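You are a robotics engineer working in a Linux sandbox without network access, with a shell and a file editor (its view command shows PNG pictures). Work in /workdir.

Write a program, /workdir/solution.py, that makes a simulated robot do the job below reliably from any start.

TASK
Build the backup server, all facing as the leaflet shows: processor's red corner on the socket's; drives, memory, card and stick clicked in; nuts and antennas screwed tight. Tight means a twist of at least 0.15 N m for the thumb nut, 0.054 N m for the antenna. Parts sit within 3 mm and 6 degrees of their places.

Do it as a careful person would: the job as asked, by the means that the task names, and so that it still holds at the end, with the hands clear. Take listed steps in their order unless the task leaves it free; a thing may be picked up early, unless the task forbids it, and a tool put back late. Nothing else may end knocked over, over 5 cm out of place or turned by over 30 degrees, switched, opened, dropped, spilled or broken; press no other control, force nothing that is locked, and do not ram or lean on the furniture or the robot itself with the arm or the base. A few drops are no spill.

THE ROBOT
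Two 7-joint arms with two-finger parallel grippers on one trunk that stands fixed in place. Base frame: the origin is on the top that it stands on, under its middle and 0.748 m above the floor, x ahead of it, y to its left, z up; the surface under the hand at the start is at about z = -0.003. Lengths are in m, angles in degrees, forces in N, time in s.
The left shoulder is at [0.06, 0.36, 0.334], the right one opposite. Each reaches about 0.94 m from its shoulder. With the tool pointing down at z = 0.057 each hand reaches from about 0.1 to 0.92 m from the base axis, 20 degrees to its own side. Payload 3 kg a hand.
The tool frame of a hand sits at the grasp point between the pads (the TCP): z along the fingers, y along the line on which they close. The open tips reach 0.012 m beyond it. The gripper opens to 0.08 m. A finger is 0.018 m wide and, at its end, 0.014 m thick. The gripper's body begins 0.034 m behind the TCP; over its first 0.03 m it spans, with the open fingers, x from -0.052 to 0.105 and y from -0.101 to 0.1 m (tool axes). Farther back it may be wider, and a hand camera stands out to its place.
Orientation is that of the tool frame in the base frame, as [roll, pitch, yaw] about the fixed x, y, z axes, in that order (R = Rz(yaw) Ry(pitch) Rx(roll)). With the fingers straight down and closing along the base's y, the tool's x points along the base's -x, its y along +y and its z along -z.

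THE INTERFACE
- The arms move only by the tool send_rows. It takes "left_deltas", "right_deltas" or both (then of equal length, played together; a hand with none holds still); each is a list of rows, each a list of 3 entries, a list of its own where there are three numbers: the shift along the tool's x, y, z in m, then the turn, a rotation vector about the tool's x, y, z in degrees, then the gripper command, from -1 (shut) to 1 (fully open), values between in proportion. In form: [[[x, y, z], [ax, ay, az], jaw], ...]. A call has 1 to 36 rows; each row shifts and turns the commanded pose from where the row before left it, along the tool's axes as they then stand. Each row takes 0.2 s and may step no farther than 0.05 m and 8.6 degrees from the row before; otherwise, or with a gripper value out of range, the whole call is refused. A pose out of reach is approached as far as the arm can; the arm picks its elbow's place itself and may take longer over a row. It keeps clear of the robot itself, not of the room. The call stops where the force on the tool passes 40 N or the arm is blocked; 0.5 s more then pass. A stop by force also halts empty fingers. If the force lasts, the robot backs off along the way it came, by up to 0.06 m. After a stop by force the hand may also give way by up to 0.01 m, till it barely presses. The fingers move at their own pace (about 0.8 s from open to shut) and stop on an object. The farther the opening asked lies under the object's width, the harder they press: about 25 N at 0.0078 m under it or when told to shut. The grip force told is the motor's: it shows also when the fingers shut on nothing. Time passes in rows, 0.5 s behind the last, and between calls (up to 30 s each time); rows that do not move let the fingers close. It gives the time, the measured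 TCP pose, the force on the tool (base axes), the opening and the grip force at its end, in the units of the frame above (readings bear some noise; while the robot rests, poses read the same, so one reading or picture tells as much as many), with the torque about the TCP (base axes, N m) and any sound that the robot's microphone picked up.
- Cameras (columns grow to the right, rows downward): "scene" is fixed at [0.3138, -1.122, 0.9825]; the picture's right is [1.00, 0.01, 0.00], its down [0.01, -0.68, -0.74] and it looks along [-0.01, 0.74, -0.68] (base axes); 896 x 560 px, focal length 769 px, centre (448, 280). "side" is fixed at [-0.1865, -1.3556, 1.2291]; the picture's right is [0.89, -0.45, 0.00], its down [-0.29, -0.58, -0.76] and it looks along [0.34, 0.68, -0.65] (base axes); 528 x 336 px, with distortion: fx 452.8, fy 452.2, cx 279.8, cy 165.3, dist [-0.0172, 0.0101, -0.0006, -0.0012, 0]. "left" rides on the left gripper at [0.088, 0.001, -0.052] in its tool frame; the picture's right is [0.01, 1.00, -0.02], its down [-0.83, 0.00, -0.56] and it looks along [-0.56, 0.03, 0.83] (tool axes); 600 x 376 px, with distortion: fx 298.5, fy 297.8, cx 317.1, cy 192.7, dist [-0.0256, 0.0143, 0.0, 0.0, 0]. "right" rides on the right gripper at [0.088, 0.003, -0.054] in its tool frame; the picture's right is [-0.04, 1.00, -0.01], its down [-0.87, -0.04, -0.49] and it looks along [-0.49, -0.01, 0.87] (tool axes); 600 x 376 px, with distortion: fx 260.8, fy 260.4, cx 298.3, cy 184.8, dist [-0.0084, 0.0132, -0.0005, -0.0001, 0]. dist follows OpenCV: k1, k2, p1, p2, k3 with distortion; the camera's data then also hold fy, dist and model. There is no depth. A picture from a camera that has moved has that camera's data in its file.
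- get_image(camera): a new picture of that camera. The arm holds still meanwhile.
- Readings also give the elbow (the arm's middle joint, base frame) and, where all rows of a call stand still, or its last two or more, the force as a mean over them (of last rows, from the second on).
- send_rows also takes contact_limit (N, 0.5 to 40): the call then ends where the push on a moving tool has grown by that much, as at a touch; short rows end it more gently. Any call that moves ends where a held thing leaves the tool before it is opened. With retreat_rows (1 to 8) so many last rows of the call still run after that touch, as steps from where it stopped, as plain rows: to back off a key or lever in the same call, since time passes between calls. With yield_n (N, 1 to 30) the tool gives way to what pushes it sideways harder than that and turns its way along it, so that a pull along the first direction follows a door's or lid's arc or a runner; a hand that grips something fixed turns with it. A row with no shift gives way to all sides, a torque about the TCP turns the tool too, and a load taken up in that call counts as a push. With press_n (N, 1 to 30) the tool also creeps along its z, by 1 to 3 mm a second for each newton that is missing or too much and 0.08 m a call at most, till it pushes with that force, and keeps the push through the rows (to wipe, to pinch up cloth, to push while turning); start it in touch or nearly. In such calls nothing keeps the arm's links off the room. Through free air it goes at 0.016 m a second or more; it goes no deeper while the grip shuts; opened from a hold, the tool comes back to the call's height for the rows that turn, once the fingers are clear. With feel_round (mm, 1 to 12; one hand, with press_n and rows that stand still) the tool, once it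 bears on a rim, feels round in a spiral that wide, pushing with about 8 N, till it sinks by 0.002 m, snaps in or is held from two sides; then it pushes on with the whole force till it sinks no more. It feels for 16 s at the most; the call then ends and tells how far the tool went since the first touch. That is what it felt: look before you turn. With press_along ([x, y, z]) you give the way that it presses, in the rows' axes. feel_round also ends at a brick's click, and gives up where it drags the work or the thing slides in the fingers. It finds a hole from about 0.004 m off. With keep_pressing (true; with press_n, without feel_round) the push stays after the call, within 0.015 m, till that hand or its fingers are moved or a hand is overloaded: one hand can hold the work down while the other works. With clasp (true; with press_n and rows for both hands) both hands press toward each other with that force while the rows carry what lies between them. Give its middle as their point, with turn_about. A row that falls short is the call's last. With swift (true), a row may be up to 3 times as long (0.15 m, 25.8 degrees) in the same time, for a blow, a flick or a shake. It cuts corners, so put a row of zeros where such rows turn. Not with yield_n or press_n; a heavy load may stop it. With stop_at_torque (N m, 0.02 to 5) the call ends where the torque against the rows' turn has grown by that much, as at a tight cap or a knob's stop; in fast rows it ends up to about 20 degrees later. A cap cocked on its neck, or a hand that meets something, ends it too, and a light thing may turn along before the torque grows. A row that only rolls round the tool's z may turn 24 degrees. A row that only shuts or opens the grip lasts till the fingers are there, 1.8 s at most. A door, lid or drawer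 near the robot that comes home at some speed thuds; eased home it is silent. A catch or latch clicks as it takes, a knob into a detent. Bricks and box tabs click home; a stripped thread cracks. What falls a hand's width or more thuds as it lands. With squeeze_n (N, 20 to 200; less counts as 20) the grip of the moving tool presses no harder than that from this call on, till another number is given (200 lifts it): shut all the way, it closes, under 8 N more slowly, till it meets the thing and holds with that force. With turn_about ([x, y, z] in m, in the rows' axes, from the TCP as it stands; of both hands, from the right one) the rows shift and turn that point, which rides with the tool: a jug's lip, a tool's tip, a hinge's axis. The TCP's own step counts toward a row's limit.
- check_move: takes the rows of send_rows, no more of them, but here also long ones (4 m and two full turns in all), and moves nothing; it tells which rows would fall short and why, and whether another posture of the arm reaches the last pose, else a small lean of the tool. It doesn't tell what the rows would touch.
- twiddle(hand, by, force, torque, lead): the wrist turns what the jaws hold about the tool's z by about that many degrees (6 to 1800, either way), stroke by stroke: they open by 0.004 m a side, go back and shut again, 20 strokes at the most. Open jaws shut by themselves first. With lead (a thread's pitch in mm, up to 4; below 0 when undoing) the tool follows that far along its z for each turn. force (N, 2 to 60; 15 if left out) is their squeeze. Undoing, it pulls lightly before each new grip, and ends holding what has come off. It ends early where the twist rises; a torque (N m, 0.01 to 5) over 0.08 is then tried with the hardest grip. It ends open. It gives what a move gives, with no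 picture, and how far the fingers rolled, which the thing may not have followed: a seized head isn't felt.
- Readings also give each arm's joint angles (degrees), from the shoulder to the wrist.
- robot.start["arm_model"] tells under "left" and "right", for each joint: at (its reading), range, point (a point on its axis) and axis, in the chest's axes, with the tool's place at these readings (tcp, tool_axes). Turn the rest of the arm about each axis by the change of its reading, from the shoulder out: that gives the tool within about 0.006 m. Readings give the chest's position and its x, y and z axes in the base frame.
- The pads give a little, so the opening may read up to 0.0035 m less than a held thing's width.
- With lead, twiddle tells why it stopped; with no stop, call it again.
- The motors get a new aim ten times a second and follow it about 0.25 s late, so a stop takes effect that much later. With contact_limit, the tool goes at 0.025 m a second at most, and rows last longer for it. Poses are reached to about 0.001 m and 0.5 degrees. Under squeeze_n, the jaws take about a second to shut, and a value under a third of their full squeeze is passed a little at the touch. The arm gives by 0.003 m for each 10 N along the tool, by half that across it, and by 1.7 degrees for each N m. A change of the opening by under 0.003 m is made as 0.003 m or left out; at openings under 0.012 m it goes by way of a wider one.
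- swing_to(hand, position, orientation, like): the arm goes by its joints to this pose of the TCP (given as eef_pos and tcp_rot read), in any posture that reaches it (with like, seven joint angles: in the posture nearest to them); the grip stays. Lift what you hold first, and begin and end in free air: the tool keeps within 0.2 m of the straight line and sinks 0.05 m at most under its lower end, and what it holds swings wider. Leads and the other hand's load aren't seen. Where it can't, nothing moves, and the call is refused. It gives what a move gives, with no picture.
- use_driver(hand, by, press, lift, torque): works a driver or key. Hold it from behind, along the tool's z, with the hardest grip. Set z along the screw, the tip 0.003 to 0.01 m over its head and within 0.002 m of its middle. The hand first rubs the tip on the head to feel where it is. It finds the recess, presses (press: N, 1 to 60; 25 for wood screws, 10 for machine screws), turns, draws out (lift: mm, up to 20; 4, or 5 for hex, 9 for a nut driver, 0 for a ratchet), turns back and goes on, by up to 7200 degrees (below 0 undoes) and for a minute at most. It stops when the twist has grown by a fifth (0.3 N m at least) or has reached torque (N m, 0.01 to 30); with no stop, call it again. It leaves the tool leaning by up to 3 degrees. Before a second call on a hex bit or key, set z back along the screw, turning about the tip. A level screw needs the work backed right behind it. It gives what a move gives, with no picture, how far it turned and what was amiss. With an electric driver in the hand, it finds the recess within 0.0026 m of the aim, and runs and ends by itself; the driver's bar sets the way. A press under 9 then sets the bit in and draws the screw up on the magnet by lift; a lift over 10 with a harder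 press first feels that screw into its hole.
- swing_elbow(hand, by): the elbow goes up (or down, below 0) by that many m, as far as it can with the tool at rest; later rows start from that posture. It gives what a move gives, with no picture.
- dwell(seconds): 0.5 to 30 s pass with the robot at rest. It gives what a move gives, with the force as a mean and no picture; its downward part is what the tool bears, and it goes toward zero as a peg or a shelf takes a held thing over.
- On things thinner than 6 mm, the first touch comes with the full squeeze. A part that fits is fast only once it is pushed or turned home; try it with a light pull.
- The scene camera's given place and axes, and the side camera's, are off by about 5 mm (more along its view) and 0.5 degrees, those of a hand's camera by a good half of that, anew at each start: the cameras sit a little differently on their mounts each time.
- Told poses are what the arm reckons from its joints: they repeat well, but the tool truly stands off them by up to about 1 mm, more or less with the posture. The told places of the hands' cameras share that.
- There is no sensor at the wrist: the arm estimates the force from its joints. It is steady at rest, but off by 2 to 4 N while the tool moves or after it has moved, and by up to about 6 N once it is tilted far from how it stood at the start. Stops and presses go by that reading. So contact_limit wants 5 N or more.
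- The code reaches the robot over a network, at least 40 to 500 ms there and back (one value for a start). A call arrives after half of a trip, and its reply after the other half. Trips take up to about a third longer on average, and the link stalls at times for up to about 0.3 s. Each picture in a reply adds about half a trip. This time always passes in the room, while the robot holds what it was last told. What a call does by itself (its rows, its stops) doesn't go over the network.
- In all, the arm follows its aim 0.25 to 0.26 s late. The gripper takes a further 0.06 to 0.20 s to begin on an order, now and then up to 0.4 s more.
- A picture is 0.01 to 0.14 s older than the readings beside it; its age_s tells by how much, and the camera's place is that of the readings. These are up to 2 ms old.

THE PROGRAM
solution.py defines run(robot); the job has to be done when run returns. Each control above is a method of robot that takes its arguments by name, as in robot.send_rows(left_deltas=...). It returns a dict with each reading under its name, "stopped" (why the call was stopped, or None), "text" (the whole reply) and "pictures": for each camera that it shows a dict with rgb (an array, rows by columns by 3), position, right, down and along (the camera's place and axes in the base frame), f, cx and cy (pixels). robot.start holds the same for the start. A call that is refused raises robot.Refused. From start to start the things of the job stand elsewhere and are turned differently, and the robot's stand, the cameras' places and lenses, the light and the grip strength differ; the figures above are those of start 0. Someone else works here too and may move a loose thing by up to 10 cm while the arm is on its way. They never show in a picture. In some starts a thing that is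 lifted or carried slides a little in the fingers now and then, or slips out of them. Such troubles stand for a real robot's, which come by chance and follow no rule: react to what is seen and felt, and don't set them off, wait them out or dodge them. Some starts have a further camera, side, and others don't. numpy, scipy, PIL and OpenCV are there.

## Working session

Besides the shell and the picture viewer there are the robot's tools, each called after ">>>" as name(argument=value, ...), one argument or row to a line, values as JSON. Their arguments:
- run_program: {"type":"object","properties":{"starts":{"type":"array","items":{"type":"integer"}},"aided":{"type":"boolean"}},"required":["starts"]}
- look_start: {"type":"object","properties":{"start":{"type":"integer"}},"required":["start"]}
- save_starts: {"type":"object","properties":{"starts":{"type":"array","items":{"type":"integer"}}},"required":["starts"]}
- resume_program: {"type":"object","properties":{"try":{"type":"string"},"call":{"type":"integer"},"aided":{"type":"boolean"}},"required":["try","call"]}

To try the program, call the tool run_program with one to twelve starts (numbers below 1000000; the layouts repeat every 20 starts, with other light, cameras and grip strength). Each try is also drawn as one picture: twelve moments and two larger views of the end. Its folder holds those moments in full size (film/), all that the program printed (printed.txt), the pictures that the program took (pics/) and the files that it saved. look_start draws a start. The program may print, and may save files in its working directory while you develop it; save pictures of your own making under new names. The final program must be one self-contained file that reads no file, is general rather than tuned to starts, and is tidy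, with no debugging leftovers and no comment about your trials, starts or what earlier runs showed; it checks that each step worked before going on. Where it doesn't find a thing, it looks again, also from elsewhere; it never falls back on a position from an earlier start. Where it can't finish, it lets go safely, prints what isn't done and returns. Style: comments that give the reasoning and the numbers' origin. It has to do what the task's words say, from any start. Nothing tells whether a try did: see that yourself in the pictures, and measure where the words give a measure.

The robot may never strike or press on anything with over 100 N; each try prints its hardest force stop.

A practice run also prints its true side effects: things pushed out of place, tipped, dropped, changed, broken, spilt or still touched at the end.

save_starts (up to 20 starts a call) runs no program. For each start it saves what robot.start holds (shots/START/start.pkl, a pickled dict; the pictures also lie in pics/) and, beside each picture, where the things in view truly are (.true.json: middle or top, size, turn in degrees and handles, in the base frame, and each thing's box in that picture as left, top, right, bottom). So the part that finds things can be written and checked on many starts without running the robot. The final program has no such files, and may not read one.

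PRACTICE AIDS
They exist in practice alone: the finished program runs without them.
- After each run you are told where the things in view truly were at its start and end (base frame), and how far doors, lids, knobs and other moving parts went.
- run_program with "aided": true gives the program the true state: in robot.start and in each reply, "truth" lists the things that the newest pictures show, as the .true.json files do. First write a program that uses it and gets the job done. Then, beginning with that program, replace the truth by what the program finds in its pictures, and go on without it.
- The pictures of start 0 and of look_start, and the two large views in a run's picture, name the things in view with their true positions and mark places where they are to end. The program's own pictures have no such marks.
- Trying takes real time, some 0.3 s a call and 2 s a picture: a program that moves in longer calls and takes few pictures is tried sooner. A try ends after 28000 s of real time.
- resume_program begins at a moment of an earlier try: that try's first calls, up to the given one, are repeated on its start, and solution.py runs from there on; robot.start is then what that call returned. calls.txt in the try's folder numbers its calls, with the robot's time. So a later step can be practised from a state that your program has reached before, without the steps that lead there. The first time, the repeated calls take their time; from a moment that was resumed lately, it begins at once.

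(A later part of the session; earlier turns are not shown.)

```bash
cd /workdir/runs; cat 007_start1/log.txt | sed 's/  */ /g'
```

```text
right [ 380. -600. 370.] None [0.1 0.3 0.2] [ 0.1 -0.2 0.1] [-17.4, -29.2, -17.2, 140.9, -9.1, 67.3, 1.2] [-0.0289, -0.3581, 0.6478]
[-17.4, -29.2, -17.2, 140.9, -9.1, 67.3, 1.2] 6.5
left [380. 600. 370.] None [ 0. -0.2 -0.2] [ 0.1 -0.2 0.1] [-16.7, -29.3, -17.9, 140.8, -9.2, 67.4, 1.1] [-0.0298, 0.36, 0.6479]
[-16.7, -29.2, -17.8, 140.7, -9.3, 67.5, 1.1] 11.0
left [327. 422. 254.] None [ 0.7 -0.5 -0.2] [-0. 0.4 0.1] [-3.9, -35.7, -7.4, 161.9, -7.3, 68.9, -5.9] [-0.058, 0.3631, 0.638]
left [454. 422. 228.] None [-0.6 0.3 -0.7] [ 0.3 -0.2 0.1] [-1.0, 8.6, -6.0, 123.0, -3.6, 90.0, -5.8] [0.188, 0.371, 0.6339]
left [479. 262. 240.] None [ 0.1 -0. -0.9] [-0.1 -0.1 -0.1] [8.2, 2.4, 2.8, 127.3, 5.0, 76.8, 8.9] [0.154, 0.3423, 0.6461]
left [309. 262. 240.] None [-0.2 0.3 0.1] [ 0. -0.4 -0.1] [11.2, -26.5, 5.3, 157.4, 9.6, 75.0, 10.8] [-0.007, 0.365, 0.654]
left [327. 102. 254.] None [-0.9 -0. 0.3] [-0.1 0. -0.3] [20.4, -18.8, 19.3, 148.1, 17.1, 62.9, 28.8] [0.0239, 0.3441, 0.6579]
left [454. 102. 228.] None [-0.4 0.9 -0.8] [-0.1 -0.1 0.1] [13.9, 17.5, 12.9, 111.6, 14.0, 89.6, 22.3] [0.222, 0.301, 0.6109]
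left [373. -14. 390.] None [-0.2 -0.3 -0.9] [-0.1 -0.2 -0.3] [22.9, -5.1, 21.3, 113.9, 14.1, 84.2, 41.1] [0.0929, 0.314, 0.6563]
left [ 427. -115. 217.] None [-0.6 0.9 0.5] [-0.1 0.1 0.3] [33.7, 37.7, 24.5, 82.2, -11.8, 93.5, 8.1] [0.2511, 0.1911, 0.5379]
left [393. -77. 205.] None [-0.4 0.4 0. ] [ 0.2 -0.3 -0.4] [31.8, 11.7, 19.0, 124.2, 7.6, 47.6, 69.0] [0.1651, 0.2629, 0.6279]
left [368. -23. 177.] None [-0.2 0.1 -0.5] [-0.1 -0.3 -0.1] [26.6, 2.7, 24.3, 144.4, 0.8, 25.0, -11.4] [0.125, 0.2891, 0.6459]
left [402. -56. 205.] None [-0.6 0.5 -0.3] [-0.3 -0.1 0.3] [25.7, 9.6, 27.4, 127.9, -20.4, 45.4, -74.5] [0.156, 0.272, 0.6331]
left [ 444. -105. 175.] None [ 0.7 -0.5 1.1] [ 0. -0.3 0.2] [17.7, 30.8, 36.5, 105.0, -19.2, 61.6, -164.0] [0.2539, 0.2471, 0.571]
left [260. 660. 330.] None [0.7 1.2 0.9] [-0. 0. -0.1] [-57.8, -33.6, 1.2, 151.5, 0.7, 62.1, -1.1] [0.0051, 0.2691, 0.6431]
right [ 314. -465. 301.] None [ 0.5 0.6 -0.7] [ 0. 0. -0.4] [-7.9, -35.8, -9.4, 154.2, -10.7, 81.6, -11.4] [-0.0597, -0.3569, 0.6381]
right [ 442. -465. 281.] None [ 0.3 -1.4 -0.2] [-0.1 -0.1 0.1] [-4.5, 7.4, -6.8, 117.5, -7.7, 101.9, -9.7] [0.1811, -0.3789, 0.637]
right [ 467. -305. 290.] None [ 0.4 -0.6 -0.3] [-0.3 -0. -0. ] [4.2, -0.6, 1.7, 123.5, 3.5, 89.5, 4.9] [0.138, -0.352, 0.6509]
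right [ 297. -305. 290.] None [ 0.5 0.4 -0.3] [-0.4 -0.1 0.1] [5.8, -31.0, 3.0, 153.3, 6.0, 89.8, 6.3] [-0.0319, -0.3649, 0.6469]
right [ 314. -145. 301.] None [ 0.2 0.4 -0.1] [0.4 0.3 0.3] [15.5, -26.4, 17.4, 146.7, 17.8, 78.1, 23.4] [-0.014, -0.3549, 0.6521]
right [ 442. -145. 281.] None [-0.6 0.3 -0.1] [ 0.2 0.3 -0. ] [10.1, 12.8, 12.1, 111.0, 14.3, 101.3, 19.9] [0.2031, -0.317, 0.6242]
right [360. -11. 388.] None [-0.7 -1. -0. ] [-0.3 0.2 -0.1] [19.8, -7.2, 21.3, 116.5, 17.9, 88.7, 37.2] [0.084, -0.3189, 0.6571]
right [436. -46. 218.] None [-0.5 -0.9 -0.3] [-0.3 0.1 -0. ] [20.9, 20.9, 20.8, 107.5, -5.8, 88.6, 4.0] [0.2221, -0.2669, 0.6019]
right [377. -62. 201.] None [-0.7 -0. -0.1] [-0.1 -0.1 0. ] [19.2, -5.0, 20.0, 144.9, 22.9, 46.6, 56.4] [0.0979, -0.3171, 0.656]
right [ 365. -122. 170.] None [-0.6 -0.5 0.3] [ 0.3 -0. -0.3] [24.0, -11.0, 15.1, 159.8, 6.5, 28.5, -17.8] [0.068, -0.3332, 0.659]
right [419. -78. 201.] None [0.1 0. 0.4] [ 0. 0.1 -0.1] [26.6, -3.0, 15.3, 143.8, -22.6, 41.6, -71.9] [0.1071, -0.312, 0.6539]
right [450. -20. 168.] None [0.5 0.4 0.1] [ 0.2 -0.2 -0.2] [23.4, 11.7, 17.4, 130.0, -4.2, 43.6, -172.1] [0.18, -0.281, 0.6281]
right [ 260. -660. 330.] None [ 1.8 -1.1 0.7] [-0.2 -0.2 0.2] [-48.4, -34.2, -7.6, 151.7, -4.6, 62.2, 3.6] [-0.0212, -0.2849, 0.641]
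```

```bash
cd /workdir && ls && ls src dev runs && cat dev/build.sh && cat src/10_head.py src/20_geom.py
```

```text
__pycache__
dev
pics
runs
shots
solution.py
src
start0
v
dev:
base0.py
build.sh
e1.py
e2.py
e3.py
e4.py
e5.py
fb2.py
fitboard.py
geo.py
mont.py
rec.py
rect.py
vis0.py

runs:
002_start19
003_start0
004_start13
004_start19
005_start0
006_start0
007_start1
007_start11

src:
10_head.py
20_geom.py
40_vision.py
50_arm.py
#!/bin/bash
cd /workdir/dev; cat ../src/*.py "$@" > ../solution.py; python3 -m py_compile ../solution.py
import itertools

import cv2
import numpy as np
from scipy.spatial.transform import Rotation


# ---------------------------------------------------------------------------------------------
# Poses (4 x 4, millimetres and degrees) and shapes
# ---------------------------------------------------------------------------------------------

UP = np.array([0.0, 0.0, 1.0])


def shift(x=0.0, y=0.0, z=0.0):
    pose = np.eye(4)
    pose[:3, 3] = x, y, z
    return pose


def turn(x=0.0, y=0.0, z=0.0):
    """The turn by this rotation vector."""
    pose = np.eye(4)
    pose[:3, :3] = cv2.Rodrigues(np.radians([x, y, z]))[0]
    return pose


def inverse(pose):
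    out = np.eye(4)
    out[:3, :3] = pose[:3, :3].T
    out[:3, 3] = -pose[:3, :3].T @ pose[:3, 3]
    return out


def apply(pose, points):
    return np.asarray(points, float) @ pose[:3, :3].T + pose[:3, 3]


def rotvec(pose):
    return Rotation.from_matrix(pose[:3, :3]).as_rotvec(degrees=True)


def nudged(pose, step, about):
    """The pose shifted by step[:3] and turned by step[3:6] round a point, in the outer axes."""
    return shift(*(about + step[:3])) @ turn(*step[3:6]) @ shift(*-about) @ pose


def yaw_of(pose):
    return np.degrees(np.arctan2(pose[1, 0], pose[0, 0]))


def lean_of(pose):
    return np.degrees(np.arccos(np.clip(pose[2, 2], -1, 1)))


def wrap(angle, period=360.0):
    return (angle + period / 2) % period - period / 2


def length(vector):
    return np.linalg.norm(vector, axis=-1)


def unit(vector):
    return vector / (length(vector)[..., None] + 1e-12)


def oblong(x, y, dx, dy, z):
    return np.array([[x + a * dx / 2, y + b * dy / 2, z] for a, b in ((-1, -1), (1, -1), (1, 1), (-1, 1))])


def ring(x, y, diameter, z, corners=24):
    angle = np.arange(corners) * 2 * np.pi / corners
    return np.c_[x + diameter / 2 * np.cos(angle), y + diameter / 2 * np.sin(angle), np.full(corners, z)]


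class Piece:
    """A convex prism between two loops, or (without the lower loop) a flat mark on a face.

    `edges` names those that show well in a picture: t(op), s(ides), b(ottom).
    """

    def __init__(self, lower, upper, colour=None, edges='tsb', at=np.eye(4)):
        self.upper = apply(at, upper)
        self.lower = None if lower is None else apply(at, lower)
        self.colour, self.edges = colour, edges
        self.normal = at[:3, 2]
        self.round = len(upper) > 8
        if lower is not None:
            self.sides = unit(np.cross(np.roll(self.lower, -1, 0) - self.lower, self.upper - self.lower))

    def lines(self):
        """Each edge as (start, end, normal of one face, of the other, whether it is a crease)."""
        count = len(self.upper)
        for i in range(count):
            j = (i + 1) % count
            side = self.normal if self.lower is None else self.sides[i]
            if 't' in self.edges:
                yield self.upper[i], self.upper[j], self.normal, side, True
            if self.lower is not None and 'b' in self.edges:
                yield self.lower[i], self.lower[j], -self.normal, side, True
            if self.lower is not None and 's' in self.edges:
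                yield self.lower[i], self.upper[i], self.sides[i - 1], side, not self.round

    def planes(self):
        """Rows (n, d) with n . x < d inside; a third of a round piece's sides is enough for that."""
        pick = slice(None, None, 3 if self.round else 1)
        normals = np.vstack([self.normal, -self.normal, self.sides[pick]])
        points = np.vstack([self.upper[0], self.lower[0], self.lower[pick]])
        return np.c_[normals, (normals * points).sum(1)]


def block(x, y, dx, dy, z0, z1, *more, **named):
    return Piece(oblong(x, y, dx, dy, z0), oblong(x, y, dx, dy, z1), *more, **named)


def rod(x, y, d0, d1, z0, z1, *more, **named):
    return Piece(ring(x, y, d0, z0), ring(x, y, d1, z1), *more, **named)


def mark(loop, *more, **named):
    return Piece(None, loop, *more, **named)


class Shape:
    """Pieces, with points along their edges to look for in pictures."""

    def __init__(self, pieces, spacing=2.0, counts=None):
        self.pieces = pieces
        lines = [line for piece in pieces for line in piece.lines()]
        self.counts = counts or [max(1, round(length(b - a) / spacing)) for a, b, *_ in lines]
        rows = []
        for (a, b, one, other, crease), count in zip(lines, self.counts):
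            for part in (np.arange(count) + 1) / (count + 1):
                rows.append(np.r_[a + (b - a) * part, unit(b - a), one, other, crease, length(b - a) / count])
        rows = np.array(rows).reshape(-1, 14)
        self.points, self.along, self.one, self.other = (rows[:, i:i + 3] for i in (0, 3, 6, 9))
        self.crease, self.share = rows[:, 12] > 0, rows[:, 13]
        planes = [piece.planes() for piece in pieces if piece.lower is not None]
        self.planes = np.vstack(planes)
        self.first = np.cumsum([0] + [len(p) for p in planes[:-1]])
        self.corners = np.vstack([loop for p in pieces if p.lower is not None for loop in (p.lower, p.upper)])
        self.low, self.high = self.corners.min(0), self.corners.max(0)
        self.middle = (self.low + self.high) / 2

    def hides(self, points, eye):
        """Whether a piece lies between each point and the eye (all in the shape's frame)."""
        outside = points @ self.planes[:, :3].T - self.planes[:, 3]
        closing = outside - (self.planes[:, :3] @ eye - self.planes[:, 3])
        crossing = outside / np.where(np.abs(closing) < 1e-9, 1e-9, closing)
        enters = np.maximum.reduceat(np.where(closing > -1e-9, crossing, 0), self.first, axis=1)
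        leaves = np.minimum.reduceat(np.where(closing > -1e-9, 1, crossing), self.first, axis=1)
        return (np.maximum(enters, 0) < np.minimum(leaves, 1)).any(1)


class Body:
    """A shape of some size at some pose."""

    def __init__(self, shape, pose, scale=1.0):
        self.shape, self.pose, self.scale = shape, pose, scale

    def at(self, pose):
        return Body(self.shape, pose, self.scale)

    def world(self, points):
        return apply(self.pose, np.asarray(points, float) * self.scale)

    def local(self, points):
        return apply(inverse(self.pose), points) / self.scale

    @property
    def middle(self):
        return self.world(self.shape.middle)

    def hides(self, points, eye):
        return self.shape.hides(self.local(points), self.local(eye))
```

```bash
cd /workdir && cat src/40_vision.py src/50_arm.py dev/rec.py dev/e5.py
```

```text
class Mount:
    """Where a camera sits on its hand: as told, and the error of that once it is measured."""

    def __init__(self):
        self.readings, self.told, self.error = [], np.eye(4), np.eye(4)

    def note(self, reading):
        """The tool's angles are told to 0.1 degrees only, so the mean of many readings is kept."""
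        if len(self.readings) < 12:
            self.readings.append(reading)
            self.told = shift(*np.median(self.readings, axis=0)[:3, 3])
            self.told[:3, :3] = Rotation.from_matrix(np.array(self.readings)[:, :3, :3]).mean().as_matrix()

    @property
    def pose(self):
        return self.told @ self.error


class View:
    def __init__(self, picture, mount, width):
        self.told = shift(*1000 * np.asarray(picture['position']))
        self.told[:3, :3] = Rotation.from_matrix(np.c_[picture['right'], picture['down'], picture['along']]).as_matrix()

# ---------------------------------------------------------------------------------------------
# An arm
# ---------------------------------------------------------------------------------------------

ROW_SHIFT, ROW_TURN, ROWS_A_CALL = 45.0, 8.0, 36     # a little inside the interface's limits
WIDEST = 80.0
WRIST_BEHIND_TCP = 207.0                             # from the arm's model
TWIST_MIDDLE = -45.0                                 # the last joint runs from -209 to 119


class Trouble(Exception):
    """Something did not go as planned; the text says what."""


def tool_pose(place, heading=0.0, pitch=0.0):
    """Fingers down. At heading 0 the camera is on the robot's side; a pitch below 0 lifts it."""
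    return shift(*place) @ turn(z=heading) @ turn(y=180 - pitch)


def heading_of(pose):
    return np.degrees(np.arctan2(-pose[0, 1], pose[1, 1]))


class Arm:
    def __init__(self, robot, name):
        self.robot, self.name = robot, name
        self.side = 1 if name == 'left' else -1
        self.reply = robot.start
        self.shoulder = 1000 * (np.array(robot.start['chest position']) + robot.start['arm_model'][name]['point'][0])
        self.opening = WIDEST
        self.aim, self.trust = self.pose, 1
        self.mount = Mount()

    @property
    def pose(self):
        pose = shift(*1000 * np.array(self.reply[self.name + '_eef_pos']))
        pose[:3, :3] = Rotation.from_euler('xyz', self.reply[self.name + '_tcp_rot'], degrees=True).as_matrix()
        return pose

    @property
    def width(self):
        return 1000 * self.reply[self.name + '_gripper_width']

    @property
    def force(self):
        return np.array(self.reply[self.name + '_force'])

    def call(self, control, free=False, **arguments):
        """Use a control, and keep track of the commanded pose that the next rows start from.

        The joints move in least steps, so a reading is some 0.3 mm off that pose. Readings after
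        free moves are averaged; after anything else the arm aims at where it stands.
        """
        self.reply = getattr(self.robot, control)(**arguments)
        off = inverse(self.aim) @ self.pose
        if not free or self.reply['stopped'] or length(off[:3, 3]) > 2.5 or length(rotvec(off)) > 1.2:
            self.aim, self.trust = self.pose, 0
        else:
            self.trust = min(self.trust + 1, 4)
            self.aim = self.aim @ shift(*off[:3, 3] / self.trust) @ turn(*rotvec(off) / self.trust)
        return self.reply['stopped']

    def rows(self, poses, start):
        """One row for each pose, rounded as the robot rounds them so that no error adds up."""
        rows = []
        for pose in poses:
            step = inverse(start) @ pose
            move, roll = step[:3, 3].round(1), rotvec(step).round(1)
            rows.append([(move / 1000).tolist(), roll.tolist(), 2 * self.opening / WIDEST - 1])
            start = start @ shift(*move) @ turn(*roll)
        return rows, start

    def follow(self, poses, **options):
        """Go through the poses, one a row. Gives the reason if the arm was stopped."""
        for first in range(0, len(poses), ROWS_A_CALL):
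            rows, self.aim = self.rows(poses[first:first + ROWS_A_CALL], self.aim)
            stopped = self.call('send_rows', free='press_n' not in options, **{self.name + '_deltas': rows}, **options)
            if stopped:
                return stopped
        return None

    @staticmethod
    def line(start, end, step=ROW_SHIFT):
        way, roll = end[:3, 3] - start[:3, 3], rotvec(inverse(start) @ end)
        count = int(max(length(way) / step, length(roll) / ROW_TURN)) + 1
        return [shift(*way * k / count) @ start @ turn(*roll * k / count) for k in range(1, count + 1)]

    def polar(self, pose):
        """A pose as bearing and distance from the shoulder, height, unwrapped heading and lean."""
        place = pose[:3, 3] - self.shoulder
        wrist = place - WRIST_BEHIND_TCP * pose[:3, 2]
        middle = np.degrees(np.arctan2(wrist[1], wrist[0])) + self.side * TWIST_MIDDLE
        heading = middle + wrap(heading_of(pose) - middle)
        lean = rotvec(inverse(tool_pose(place, heading)) @ pose)
        return np.r_[np.arctan2(place[1], place[0]), length(place[:2]), pose[2, 3], heading, lean]

    def arc(self, start, end, step=ROW_SHIFT, roll=ROW_TURN):
        """Round the shoulder, and turning the way that the last joint's range allows."""
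        a, b = self.polar(start), self.polar(end)
        change = b - a
        way = length([change[0] * max(a[1], b[1]), change[1], change[2]])
        count = int(max(way / step, length(change[3:]) / roll)) + 1
        poses = []
        for bearing, distance, height, heading, *lean in np.linspace(a, b, count + 1)[1:]:
            x, y = self.shoulder[:2] + distance * np.array([np.cos(bearing), np.sin(bearing)])
            poses.append(tool_pose((x, y, height), heading) @ turn(*lean))
        return poses

    def reaches(self, poses):
        reply = self.robot.check_move(**{self.name + '_deltas': self.rows(poses, self.aim)[0]})
        return 'fall short' not in reply['text']

    def look(self):
        picture = self.robot.get_image(camera=self.name)['pictures'][self.name]
        view = View(picture, self.mount, self.width)
        self.mount.note(inverse(self.pose) @ view.told)
        return view

    def viewpoint(self, target, distance, heading, slant):
        """The tool's pose whose camera looks at the target, `slant` degrees off straight down."""
        camera = self.mount.pose
        pose = tool_pose((0, 0, 0), heading, slant - np.degrees(np.arctan2(-camera[0, 2], camera[2, 2])))
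        return shift(*target - apply(pose @ camera, [0, 0, distance])) @ pose


import pickle as _pk, time as _time
class Recorder:
    def __init__(self, robot):
        self._r = robot; self.Refused = robot.Refused; self.start = robot.start; self._f = open('rec.pk', 'wb'); self.n = 0; self.t = 0; self.truth = robot.start.get('truth')
        self._save('start', {}, robot.start)
    def _save(self, name, kw, rep):
        if isinstance(rep, dict): rep = {**rep, 'pictures': {c: {k: v for k, v in p.items() if k != 'rgb'} for c, p in rep.get('pictures', {}).items()}}
        _pk.dump((name, kw, rep), self._f); self._f.flush()
    def __getattr__(self, name):
        def f(**kw):
            try: rep = getattr(self._r, name)(**kw)
            except self._r.Refused as e:
                self._save(name, kw, 'REFUSED ' + str(e)); raise
            self._save(name, kw, rep); self.n += 1; self.t = rep.get('time', self.t)
            if rep.get('truth'): self.truth = rep['truth']
            return rep
        return f
def run(robot):
    robot = Recorder(robot); log = open('log.txt', 'w')
    srv = [t for t in robot.start['truth'] if t['name'] == 'backup server'][0]; c = np.array(srv['centre']) * 1000; c[2] = 20
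    arms = [Arm(robot, 'left'), Arm(robot, 'right')]
    def go(a, T):
        s = a.follow(a.arc(a.aim, T)); e = inverse(T) @ a.pose
        print(a.name, T[:3, 3].round(), s, e[:3, 3].round(1), rotvec(e).round(1), a.reply[a.name + '_joint angles'], a.reply[a.name + '_elbow'], file=log)
    def park(a): go(a, tool_pose((260, a.side * 660, 330), a.side * 56))
    for a in arms:
        a.mount.note(inverse(a.pose) @ View(robot.start['pictures'][a.name], a.mount, 80).told)
        a.follow(a.line(a.aim, tool_pose((*a.aim[:2, 3], 370))))
    for a in sorted(arms, key=lambda a: -a.side * a.aim[1, 3]):
        go(a, tool_pose((380, a.side * 600, 370), a.side * 30)); a.call('swing_elbow', hand=a.name, by=0.3); print(a.reply[a.name + '_joint angles'], a.reply['time'], file=log)
    for a in arms:
        s = a.side
        for y, slants in ((420, (15, -12)), (260, (3, 3)), (100, (15, -12))):
            z = 330 if s > 0 else 380
            for x, sl in list(zip((250, 420), slants))[::1 if y != 260 else -1]:
                go(a, a.viewpoint(np.array([x, s * y - 40 * (s < 0), z]), 0, 0, sl)); a.look()
        go(a, a.viewpoint(np.array([400, 0, 0]), 480, 0, 12)); a.look()
        az = np.degrees(np.arctan2(*(c - a.shoulder)[1::-1]))
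        for tw, sl, d in ((0, 0, 290), (75, 20, 270), (-10, 38, 250), (-90, 20, 270), (-175, 40, 250)):
            go(a, a.viewpoint(c, d, az + s * tw, sl)); a.look()
        a.follow(a.line(a.aim, shift(z=80) @ a.aim))
        park(a)
    log.close()
```

```bash
cd /workdir && cat dev/vis0.py dev/geo.py dev/mont.py dev/fitboard.py dev/fb2.py
```

```text
FINGER = Shape([block(0, 7, 21, 18, -12, 13.5), Piece(oblong(0, 42, 26, 50, -36), oblong(0, 7, 21, 18, -6))])

class View:
    def __init__(self, picture, hand, width, mounts):
        self.hand, self.width, self.mounts = hand, width, mounts
        self.f = np.array([picture['f'], picture.get('fy', picture['f'])])
        self.centre = np.array([picture['cx'], picture['cy']]) + PIXOFF
        lens = np.array([[self.f[0], 0, self.centre[0]], [0, self.f[1], self.centre[1]], [0, 0, 1]])
        size = picture['rgb'].shape[1::-1]
        u, v = cv2.initUndistortRectifyMap(lens, np.array(picture.get('dist', np.zeros(5)), float), None, lens, size, cv2.CV_32FC1)
        self.rgb = cv2.remap(picture['rgb'].astype(np.float32), u, v, cv2.INTER_LANCZOS4, borderMode=cv2.BORDER_REPLICATE).clip(0, 255)
        self.valid = (u > 3) & (v > 3) & (u < size[0] - 4) & (v < size[1] - 4)
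        self.valid[:3] = self.valid[-3:] = self.valid[:, :3] = self.valid[:, -3:] = False
        self.told = np.eye(4)
        self.told[:3, :3] = Rotation.from_matrix(np.c_[picture['right'], picture['down'], picture['along']]).as_matrix()
        self.told[:3, 3] = 1000 * np.asarray(picture['position'])
        self.slack = np.eye(4)
        soft = cv2.GaussianBlur(self.rgb, (0, 0), 0.7)
        self.gx, self.gy = cv2.Scharr(soft, -1, 1, 0) / 32, cv2.Scharr(soft, -1, 0, 1) / 32
        self.soft = soft
    @property
    def camera(self): return self.told @ self.mounts[self.hand][1] @ self.slack
    @property
    def tool(self): return self.told @ inverse(self.mounts[self.hand][0])
    def fingers(self):
        return [Body(FINGER, self.tool @ turn(z=a) @ shift(y=self.width / 2)) for a in (0, 180)]
    def pixels(self, points):
        q = apply(inverse(self.camera), points)
        return q[..., :2] / np.maximum(q[..., 2:], 1e-3) * self.f + self.centre
    def inside(self, px):
        i = np.clip(np.round(px), 0, np.array(self.valid.shape[::-1]) - 1).astype(int)
        return self.valid[i[..., 1], i[..., 0]]
PIXOFF = -0.5
def sample(image, px):
    px = px.astype(np.float32)
    return cv2.remap(image, px[..., 0], px[..., 1], cv2.INTER_CUBIC, borderMode=cv2.BORDER_REPLICATE)

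def outline(view, body, others):
    sh = body.shape; eye = view.camera[:3, 3]
    to = unit(body.local(eye) - sh.points)
    a, b = (to * sh.one).sum(1), (to * sh.other).sum(1)
    show = np.where(sh.crease, np.maximum(a, b) > 0.05, (a > 0) != (b > 0))
    idx = np.flatnonzero(show)
    idx = idx[view.inside(view.pixels(body.world(sh.points[idx])))]
    for o in [body] + view.fingers() + list(others):
        if len(idx): idx = idx[~o.hides(body.world(sh.points[idx] + 0.5 * (sh.one[idx] + sh.other[idx])), eye)]
    return idx

def measure(view, body, others, reach):
    sh = body.shape; idx = outline(view, body, others)
    if not len(idx): return idx, np.zeros((0, 2)), np.zeros(0), np.zeros(0)
    px = view.pixels(body.world(sh.points[idx]))
    t = view.pixels(body.world(sh.points[idx] + sh.along[idx])) - px
    span = np.minimum(length(t) * sh.share[idx] / 3, 1); t = unit(t); n = np.c_[-t[:, 1], t[:, 0]]
    off = np.arange(-reach - 0.5, reach + 0.51, 0.5)
    g = 0
    for k in (-1.2, 0, 1.2):
        at = px[:, None] + off[None, :, None] * n[:, None] + k * t[:, None]
        g = g + (sample(view.gx, at) * n[:, None, :1] + sample(view.gy, at) * n[:, None, 1:]) / 3
    g = length(g)
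    light = sample(view.soft, px[:, None]).mean((1, 2))
    s = g / (1.5 + 0.05 * light)[:, None]
    peak = (g[:, 1:-1] >= g[:, :-2]) & (g[:, 1:-1] > g[:, 2:])
    score = peak * np.sqrt(s[:, 1:-1]) * np.exp(-0.5 * (off[1:-1] / reach) ** 2)
    k = score.argmax(1) + 1; r = np.arange(len(k))
    a, b, c = g[r, k - 1], g[r, k], g[r, k + 1]
    d = off[k] + 0.5 * np.clip(0.5 * (a - c) / (a - 2 * b + c - 1e-9), -0.5, 0.5)
    w = peak.any(1) * s[r, k] ** 2 / (s[r, k] ** 2 + 4) * span
    return idx, n, (px * n).sum(1) + d, w

def residual(view, X, n, d):
    cam = view.camera; q = apply(inverse(cam), X)
    r = d - (view.pixels(X) * n).sum(1)
    nf = n * view.f
    g = np.c_[nf, -(nf * q[:, :2]).sum(1) / q[:, 2]] / q[:, 2:]
    return r, g, q
import glob, pickle, sys
for f in ['../src/10_head.py', '../src/20_geom.py', 'vis0.py']: exec(open(f).read())
np.set_printoptions(precision=2, suppress=True, linewidth=200)
def load(run, pat='*'):
    mounts = {}; views = []; ms = {'left': [], 'right': []}
    for f in sorted(glob.glob(run + '/p*.pkl')):
        p = pickle.load(open(f, 'rb')); h = f.split('/')[-1][:-4].split('_')[1]
        if h not in ms: continue
        v = View(p, h, p['state'][h + '_gripper_width'] * 1000, mounts); v.name = f.split('/')[-1][:-4]; v.truth = p['truth']; v.state = p['state']
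        T = shift(*np.array(p['state'][h + '_eef_pos']) * 1000); T[:3, :3] = Rotation.from_euler('xyz', p['state'][h + '_tcp_rot'], degrees=True).as_matrix()
        ms[h].append(inverse(T) @ v.told); views.append(v)
    for h in ms:
        if not ms[h]: continue
        M = shift(*np.mean([m[:3, 3] for m in ms[h]], 0)); M[:3, :3] = Rotation.from_matrix([m[:3, :3] for m in ms[h]]).mean().as_matrix()
        print(h, 'told mount', M[:3, 3], 'sd', np.std([m[:3, 3] for m in ms[h]], 0))
        mounts[h] = [M, np.eye(4)]
    return views, mounts
def draw(view, bodies, sc=2, crop=None, others=()):
    im = cv2.resize((255 * (view.rgb[:, :, ::-1] / 255) ** 0.6).astype(np.uint8), None, fx=sc, fy=sc, interpolation=cv2.INTER_CUBIC); allp = []
    for b in bodies:
        for u in view.pixels(b.world(b.shape.points[outline(view, b, [o for o in list(bodies) + list(others) if o is not b])])):
            cv2.circle(im, tuple(np.round(((u + 0.5) * sc - 0.5) * 16).astype(int).tolist()), 10, (255, 0, 255), -1, cv2.LINE_AA, 4); allp.append(u)
    if crop:
        c = (np.min(allp, 0) + np.max(allp, 0)) / 2 * sc if allp else (0, 0); im = cv2.getRectSubPix(im, crop, tuple(np.round(c)))
    return im[::-1, ::-1]
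def sheet(name, ims, cols):
    ims = list(ims)
    while len(ims) % cols: ims.append(np.zeros_like(ims[0]))
    cv2.imwrite('/workdir/v/%s.png' % name, np.vstack([np.hstack(ims[i:i + cols]) for i in range(0, len(ims), cols)]))
import sys, pickle, cv2, numpy as np
# usage: mont.py out cols scale rot gamma files...
out, cols, sc, rot, gam = sys.argv[1], int(sys.argv[2]), float(sys.argv[3]), int(sys.argv[4]), float(sys.argv[5])
ims=[]
for f in sys.argv[6:]:
    im = pickle.load(open(f,'rb'))['rgb'][:,:,::-1] if f.endswith('pkl') else cv2.imread(f)
    if rot: im = im[::-1,::-1]
    im = cv2.resize(np.ascontiguousarray(im), None, fx=sc, fy=sc, interpolation=cv2.INTER_CUBIC if sc>1 else cv2.INTER_AREA)
    im = (255*(im/255.)**gam).astype(np.uint8)
    cv2.putText(im, '/'.join(f.split('/')[-3:]).replace('pics/','')[-34:], (3,12), 0, 0.4, (0,255,255), 1)
    ims.append(im)
H=max(i.shape[0] for i in ims); W=max(i.shape[1] for i in ims)
ims=[np.pad(i,((0,H-i.shape[0]),(0,W-i.shape[1]),(0,0))) for i in ims]
while len(ims)%cols: ims.append(np.zeros_like(ims[0]))
cv2.imwrite('/workdir/v/'+out+'.png', np.vstack([np.hstack(ims[i:i+cols]) for i in range(0,len(ims),cols)]))
exec(open('geo.py').read())
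G = dict(bx=280, by=174, bz=14, px=274, py=168, pz=16, mx=-85, m1=57, m2=27, ml=78, mw=12, mz=28, mil=69, miw=3.8, cx=-12, cy=44, cl=64, cw=12, cz=26, cil=55, ciw=3.8,
         hx=-12, hy=-48, hl=30, hw=12, hz=26, hil=21, hiw=4, sx=-85, sy=-35, sw=48, sz=21, sw2=50, sz2=24, si=38.5, sl=12.5, ux=80, uy=-66, ul=20, uw=12, uz=26, uil=13, uiw=5,
         gx=76, gy=-3, gl=108, gw=82, gz=58, gp=28, gil=70.8, giw=10.3, td=35, tD=5, tz=80, a1=38, a2=120, ay=72, aD=6, az=36, az0=26, tx=-85, ty=-35)
def board(G, counts=None):
    g = type('G', (), G)
    P = [block(0, 0, g.bx, g.by, 0, g.bz, edges=''), block(0, 0, g.px, g.py, g.bz, g.pz, edges='t' if COARSE else '')]
    def slot(x, y, dx, dy, z, ix, iy): return [block(x, y, dx, dy, g.pz, z, edges='ts'), mark(oblong(x, y, ix, iy, z))]
    P += slot(g.mx, g.m1, g.ml, g.mw, g.mz, g.mil, g.miw) + slot(g.mx, g.m2, g.ml, g.mw, g.mz, g.mil, g.miw)
    P[2].edges = P[4].edges = 'tsb'
    P += slot(g.cx, g.cy, g.cw, g.cl, g.cz, g.ciw, g.cil) + slot(g.hx, g.hy, g.hw, g.hl, g.hz, g.hiw, g.hil) + slot(g.ux, g.uy, g.ul, g.uw, g.uz, g.uil, g.uiw)
    P += [block(g.gx, g.gy, g.gl, g.gw, g.pz, g.gz, edges='ts')] + [mark(oblong(g.gx + g.gp * k, g.gy, g.giw, g.gil, g.gz)) for k in (-1.5, -.5, .5, 1.5)]
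    P += [block(g.sx, g.sy, g.sw, g.sw, g.pz, g.sz, edges='tb')]
    w = (g.sw2 - g.si) / 2
    for a in (-1, 1):
        for b in (-1, 1):
            P += [block(g.sx + a * (g.sw2 - g.sl) / 2, g.sy + b * (g.sw2 - w) / 2, g.sl, w, g.sz, g.sz2, edges=''), block(g.sx + a * (g.sw2 - w) / 2, g.sy + b * (g.sw2 - g.sl) / 2, w, g.sl, g.sz, g.sz2, edges='')]
            o, i, e = g.sw2 / 2, g.si / 2, g.sw2 / 2 - g.sl
            P += [mark(np.array([[g.sx + a * x, g.sy + b * y, g.sz2] for x, y in ((o, o), (e, o), (e, i), (i, i), (i, e), (o, e))]))]
        P += [rod(g.tx + a * g.td, g.ty, g.tD, g.tD, 62, g.tz, edges='ts'), rod(g.tx + a * g.td, g.ty, 5, 5, 16, 62, edges='')]
    P += [rod(x, g.ay, g.aD, g.aD, g.az0, g.az, edges='ts') for x in (g.a1, g.a2)]
    return Shape(P, 2.5, counts)
COARSE = True
def fit(run, G, free=True):
    global COARSE
    views, mounts = load(run); allv = views; views = [v for v in views if v.name.endswith('_b')]
    t = [t for t in views[0].truth if t['name'] == 'backup server'][0]
    B = Body(board(G), shift(t['centre'][0] * 1e3, t['centre'][1] * 1e3, t['foot_top_z'][0] * 1e3) @ turn(z=t['yaw']), t['size'][0] / 0.28)
    keys = list(G); G0 = dict(G); nv = len(views); N = 7 + 12 + 6 * nv + len(keys) + 2
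    acc = np.zeros(N)
    for it, reach in enumerate([8, 8, 5, 5, 4, 3, 3, 3, 2, 2, 2, 1.5, 1.5, 1.5, 1.5]):
        COARSE = it < 4; geo = free and it >= 3
        B.shape = board(G)
        if geo: dP = np.stack([board({**G, k: G[k] + 0.01}, B.shape.counts).points - B.shape.points for k in keys], -1) / 0.01
        sig = np.r_[10, 10, 10, TILT, TILT, 5, 1e-5 if free else 0.03, [3, 3, 3, .5, .5, .5] * 2, [.3, .3, .3, .05, .05, .05] * nv, [3 if geo else 1e-5] * len(keys), FS, FS]
        H = np.diag(1 / sig ** 2); b = -acc / sig ** 2; rs = []
        for i, v in enumerate(views):
            idx, n, d, w = measure(v, B, [], reach); X = B.world(B.shape.points[idx])
            r, g, q = residual(v, X, n, d); gw = g @ v.camera[:3, :3].T; arm = X - B.pose[:3, 3]
            J = np.zeros((len(r), N)); J[:, :7] = np.c_[gw, np.radians(np.cross(arm, gw)), (gw * arm).sum(1)]
            Jc = -np.c_[g, np.radians(np.cross(q, g))]; o = 7 + 6 * (v.hand == 'right'); J[:, o:o + 6] = Jc; J[:, 19 + 6 * i:25 + 6 * i] = Jc
            if geo: J[:, 19 + 6 * nv:-2] = np.einsum('ni,nik->nk', gw @ B.pose[:3, :3] * B.scale, dP[idx])
            J[:, -2 + (v.hand == 'right')] = ((v.pixels(X) - v.centre) * n).sum(1)
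            w = w / (1 + (r / (0.35 * reach)) ** 2) / 1.0
            H += J.T @ (J * w[:, None]); b += J.T @ (w * r); rs.append(np.sqrt((w * r * r).sum() / w.sum()))
        x = np.linalg.solve(H, b); acc += x
        B.pose = nudged(B.pose, x[:6], B.pose[:3, 3]); B.scale *= 1 + x[6]
        for j, h in enumerate(('left', 'right')):
            if h in mounts: mounts[h][1] = mounts[h][1] @ shift(*x[7 + 6 * j:10 + 6 * j]) @ turn(*x[10 + 6 * j:13 + 6 * j])
        for i, v in enumerate(views): v.slack = v.slack @ shift(*x[19 + 6 * i:22 + 6 * i]) @ turn(*x[22 + 6 * i:25 + 6 * i])
        for v in allv: v.f = v.f * (1 + x[-2 + (v.hand == 'right')])
        G = {k: G[k] + x[19 + 6 * nv + j] for j, k in enumerate(keys)}
    print('rms', np.array(rs)); print('pose', B.pose[:3, 3], rotvec(B.pose), B.scale, t['centre'], t['foot_top_z'], t['yaw'], t['size']); print('mounts', acc[7:19], 'f%', acc[-2:] * 100)
    print('slack rms', np.sqrt((acc[19:19 + 6 * nv].reshape(-1, 6) ** 2).mean(0)))
    for h in mounts: print(h, 'mean world slack', np.mean([v.camera[:3, :3] @ v.slack[:3, 3] for v in views if v.hand == h], 0), np.mean([v.camera[:3, :3] @ rotvec(v.slack) for v in views if v.hand == h], 0))
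    if free: print({k: round(float(v), 2) for k, v in G.items()})
    return B, views, mounts, allv, G
TILT = 1e-3; FS = 1e-6
if __name__ == '__main__':
    for run in ('../runs/004_start13', '../runs/004_start19'):
        B, views, mounts, allv, G2 = fit(run, G)
    sheet('a', [draw(views[i], [B], 3) for i in (1, 6)], 1)
exec(open('fitboard.py').read().split("if __name__")[0])
G.update(mx=-83,m1=56,m2=26,ml=76.8,mw=11.8,mz=28,mil=68.8,miw=3.8,cx=-12,cy=42,cl=62.8,cw=11.8,cz=28,cil=54.8,ciw=3.8,hx=-12,hy=-48,hl=29,hw=12,hz=27,hil=21.2,hiw=4.3,sx=-83,sy=-34,sw=47,sz=22,sw2=47,sz2=25.5,si=38.5,sl=11.5,ux=77.6,uy=-64,ul=19,uw=11.4,uz=27.6,uil=13,uiw=5.2,gx=76,gy=-2,gl=107.6,gw=81.8,gz=54.8,gp=28,gil=70.9,giw=10.6,td=35.6,tD=5,tz=79.5,a1=36.6,a2=117.4,ay=70.6,aD=5.2,az=35.6,tx=-83,ty=-34)
TILT=0.1; FS=0.01
ims=[]
for run in ('../runs/004_start13', '../runs/004_start19'):
    B, views, mounts, allv, G2 = fit(run, G)
    pickle.dump((B.pose,B.scale,mounts,{v.name:v.slack for v in views}),open(run+'/cal.pk','wb'))
def zoom(v,P,half=20,sc=6,pts=()):
    u=v.pixels(P); M=np.array([[sc,0,-(u[0]-half)*sc],[0,sc,-(u[1]-half)*sc]])
    im=cv2.warpAffine((255*(v.rgb[:,:,::-1]/255)**0.6).astype(np.uint8),M,(2*half*sc,2*half*sc),flags=cv2.INTER_CUBIC)
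    for q in pts: cv2.circle(im,tuple(np.round((v.pixels(q)-u+half)*sc).astype(int).tolist()),1,(255,0,255),-1)
    return im
for x,y,z,D in ((G2['a1'],G2['ay'],G2['az'],5.5),(G2['a2'],G2['ay'],G2['az'],5.5),(-83-G2['td'],-34,G2['tz'],5),(-83+G2['td'],-34,G2['tz'],5)):
    vs=sorted([v for v in views if v.inside(v.pixels(B.world([x,y,z])))], key=lambda v: length(v.camera[:3,3]-B.world([x,y,z]))+(v.hand=='right')*60)[:7]
    ims+=[zoom(v,B.world([x,y,z-6]),pts=B.world(ring(x,y,D,z,12))) for v in vs]
sheet('a',ims,7)
```

```bash
cd /workdir && ls runs/007_start1/pics | head -60 | tr '\n' ' '; python3 dev/mont.py a 3 0.9 1 0.7 $(ls runs/007_start1/pics/*left.png | tail -n 12)
```

```text
000_left.json 000_left.png 000_right.json 000_right.png 000_scene.json 000_scene.png 000_side.json 000_side.png 010_left.json 010_left.png 012_left.json 012_left.png 015_left.json 015_left.png 017_left.json 017_left.png 019_left.json 019_left.png 022_left.json 022_left.png 024_left.json 024_left.png 026_left.json 026_left.png 029_left.json 029_left.png 031_left.json 031_left.png 034_left.json 034_left.png 036_left.json 036_left.png 041_right.json 041_right.png 043_right.json 043_right.png 046_right.json 046_right.png 048_right.json 048_right.png 050_right.json 050_right.png 053_right.json 053_right.png 055_right.json 055_right.png 057_right.json 057_right.png 060_right.json 060_right.png 063_right.json 063_right.png 065_right.json 065_right.png 068_right.json 068_right.png 
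```

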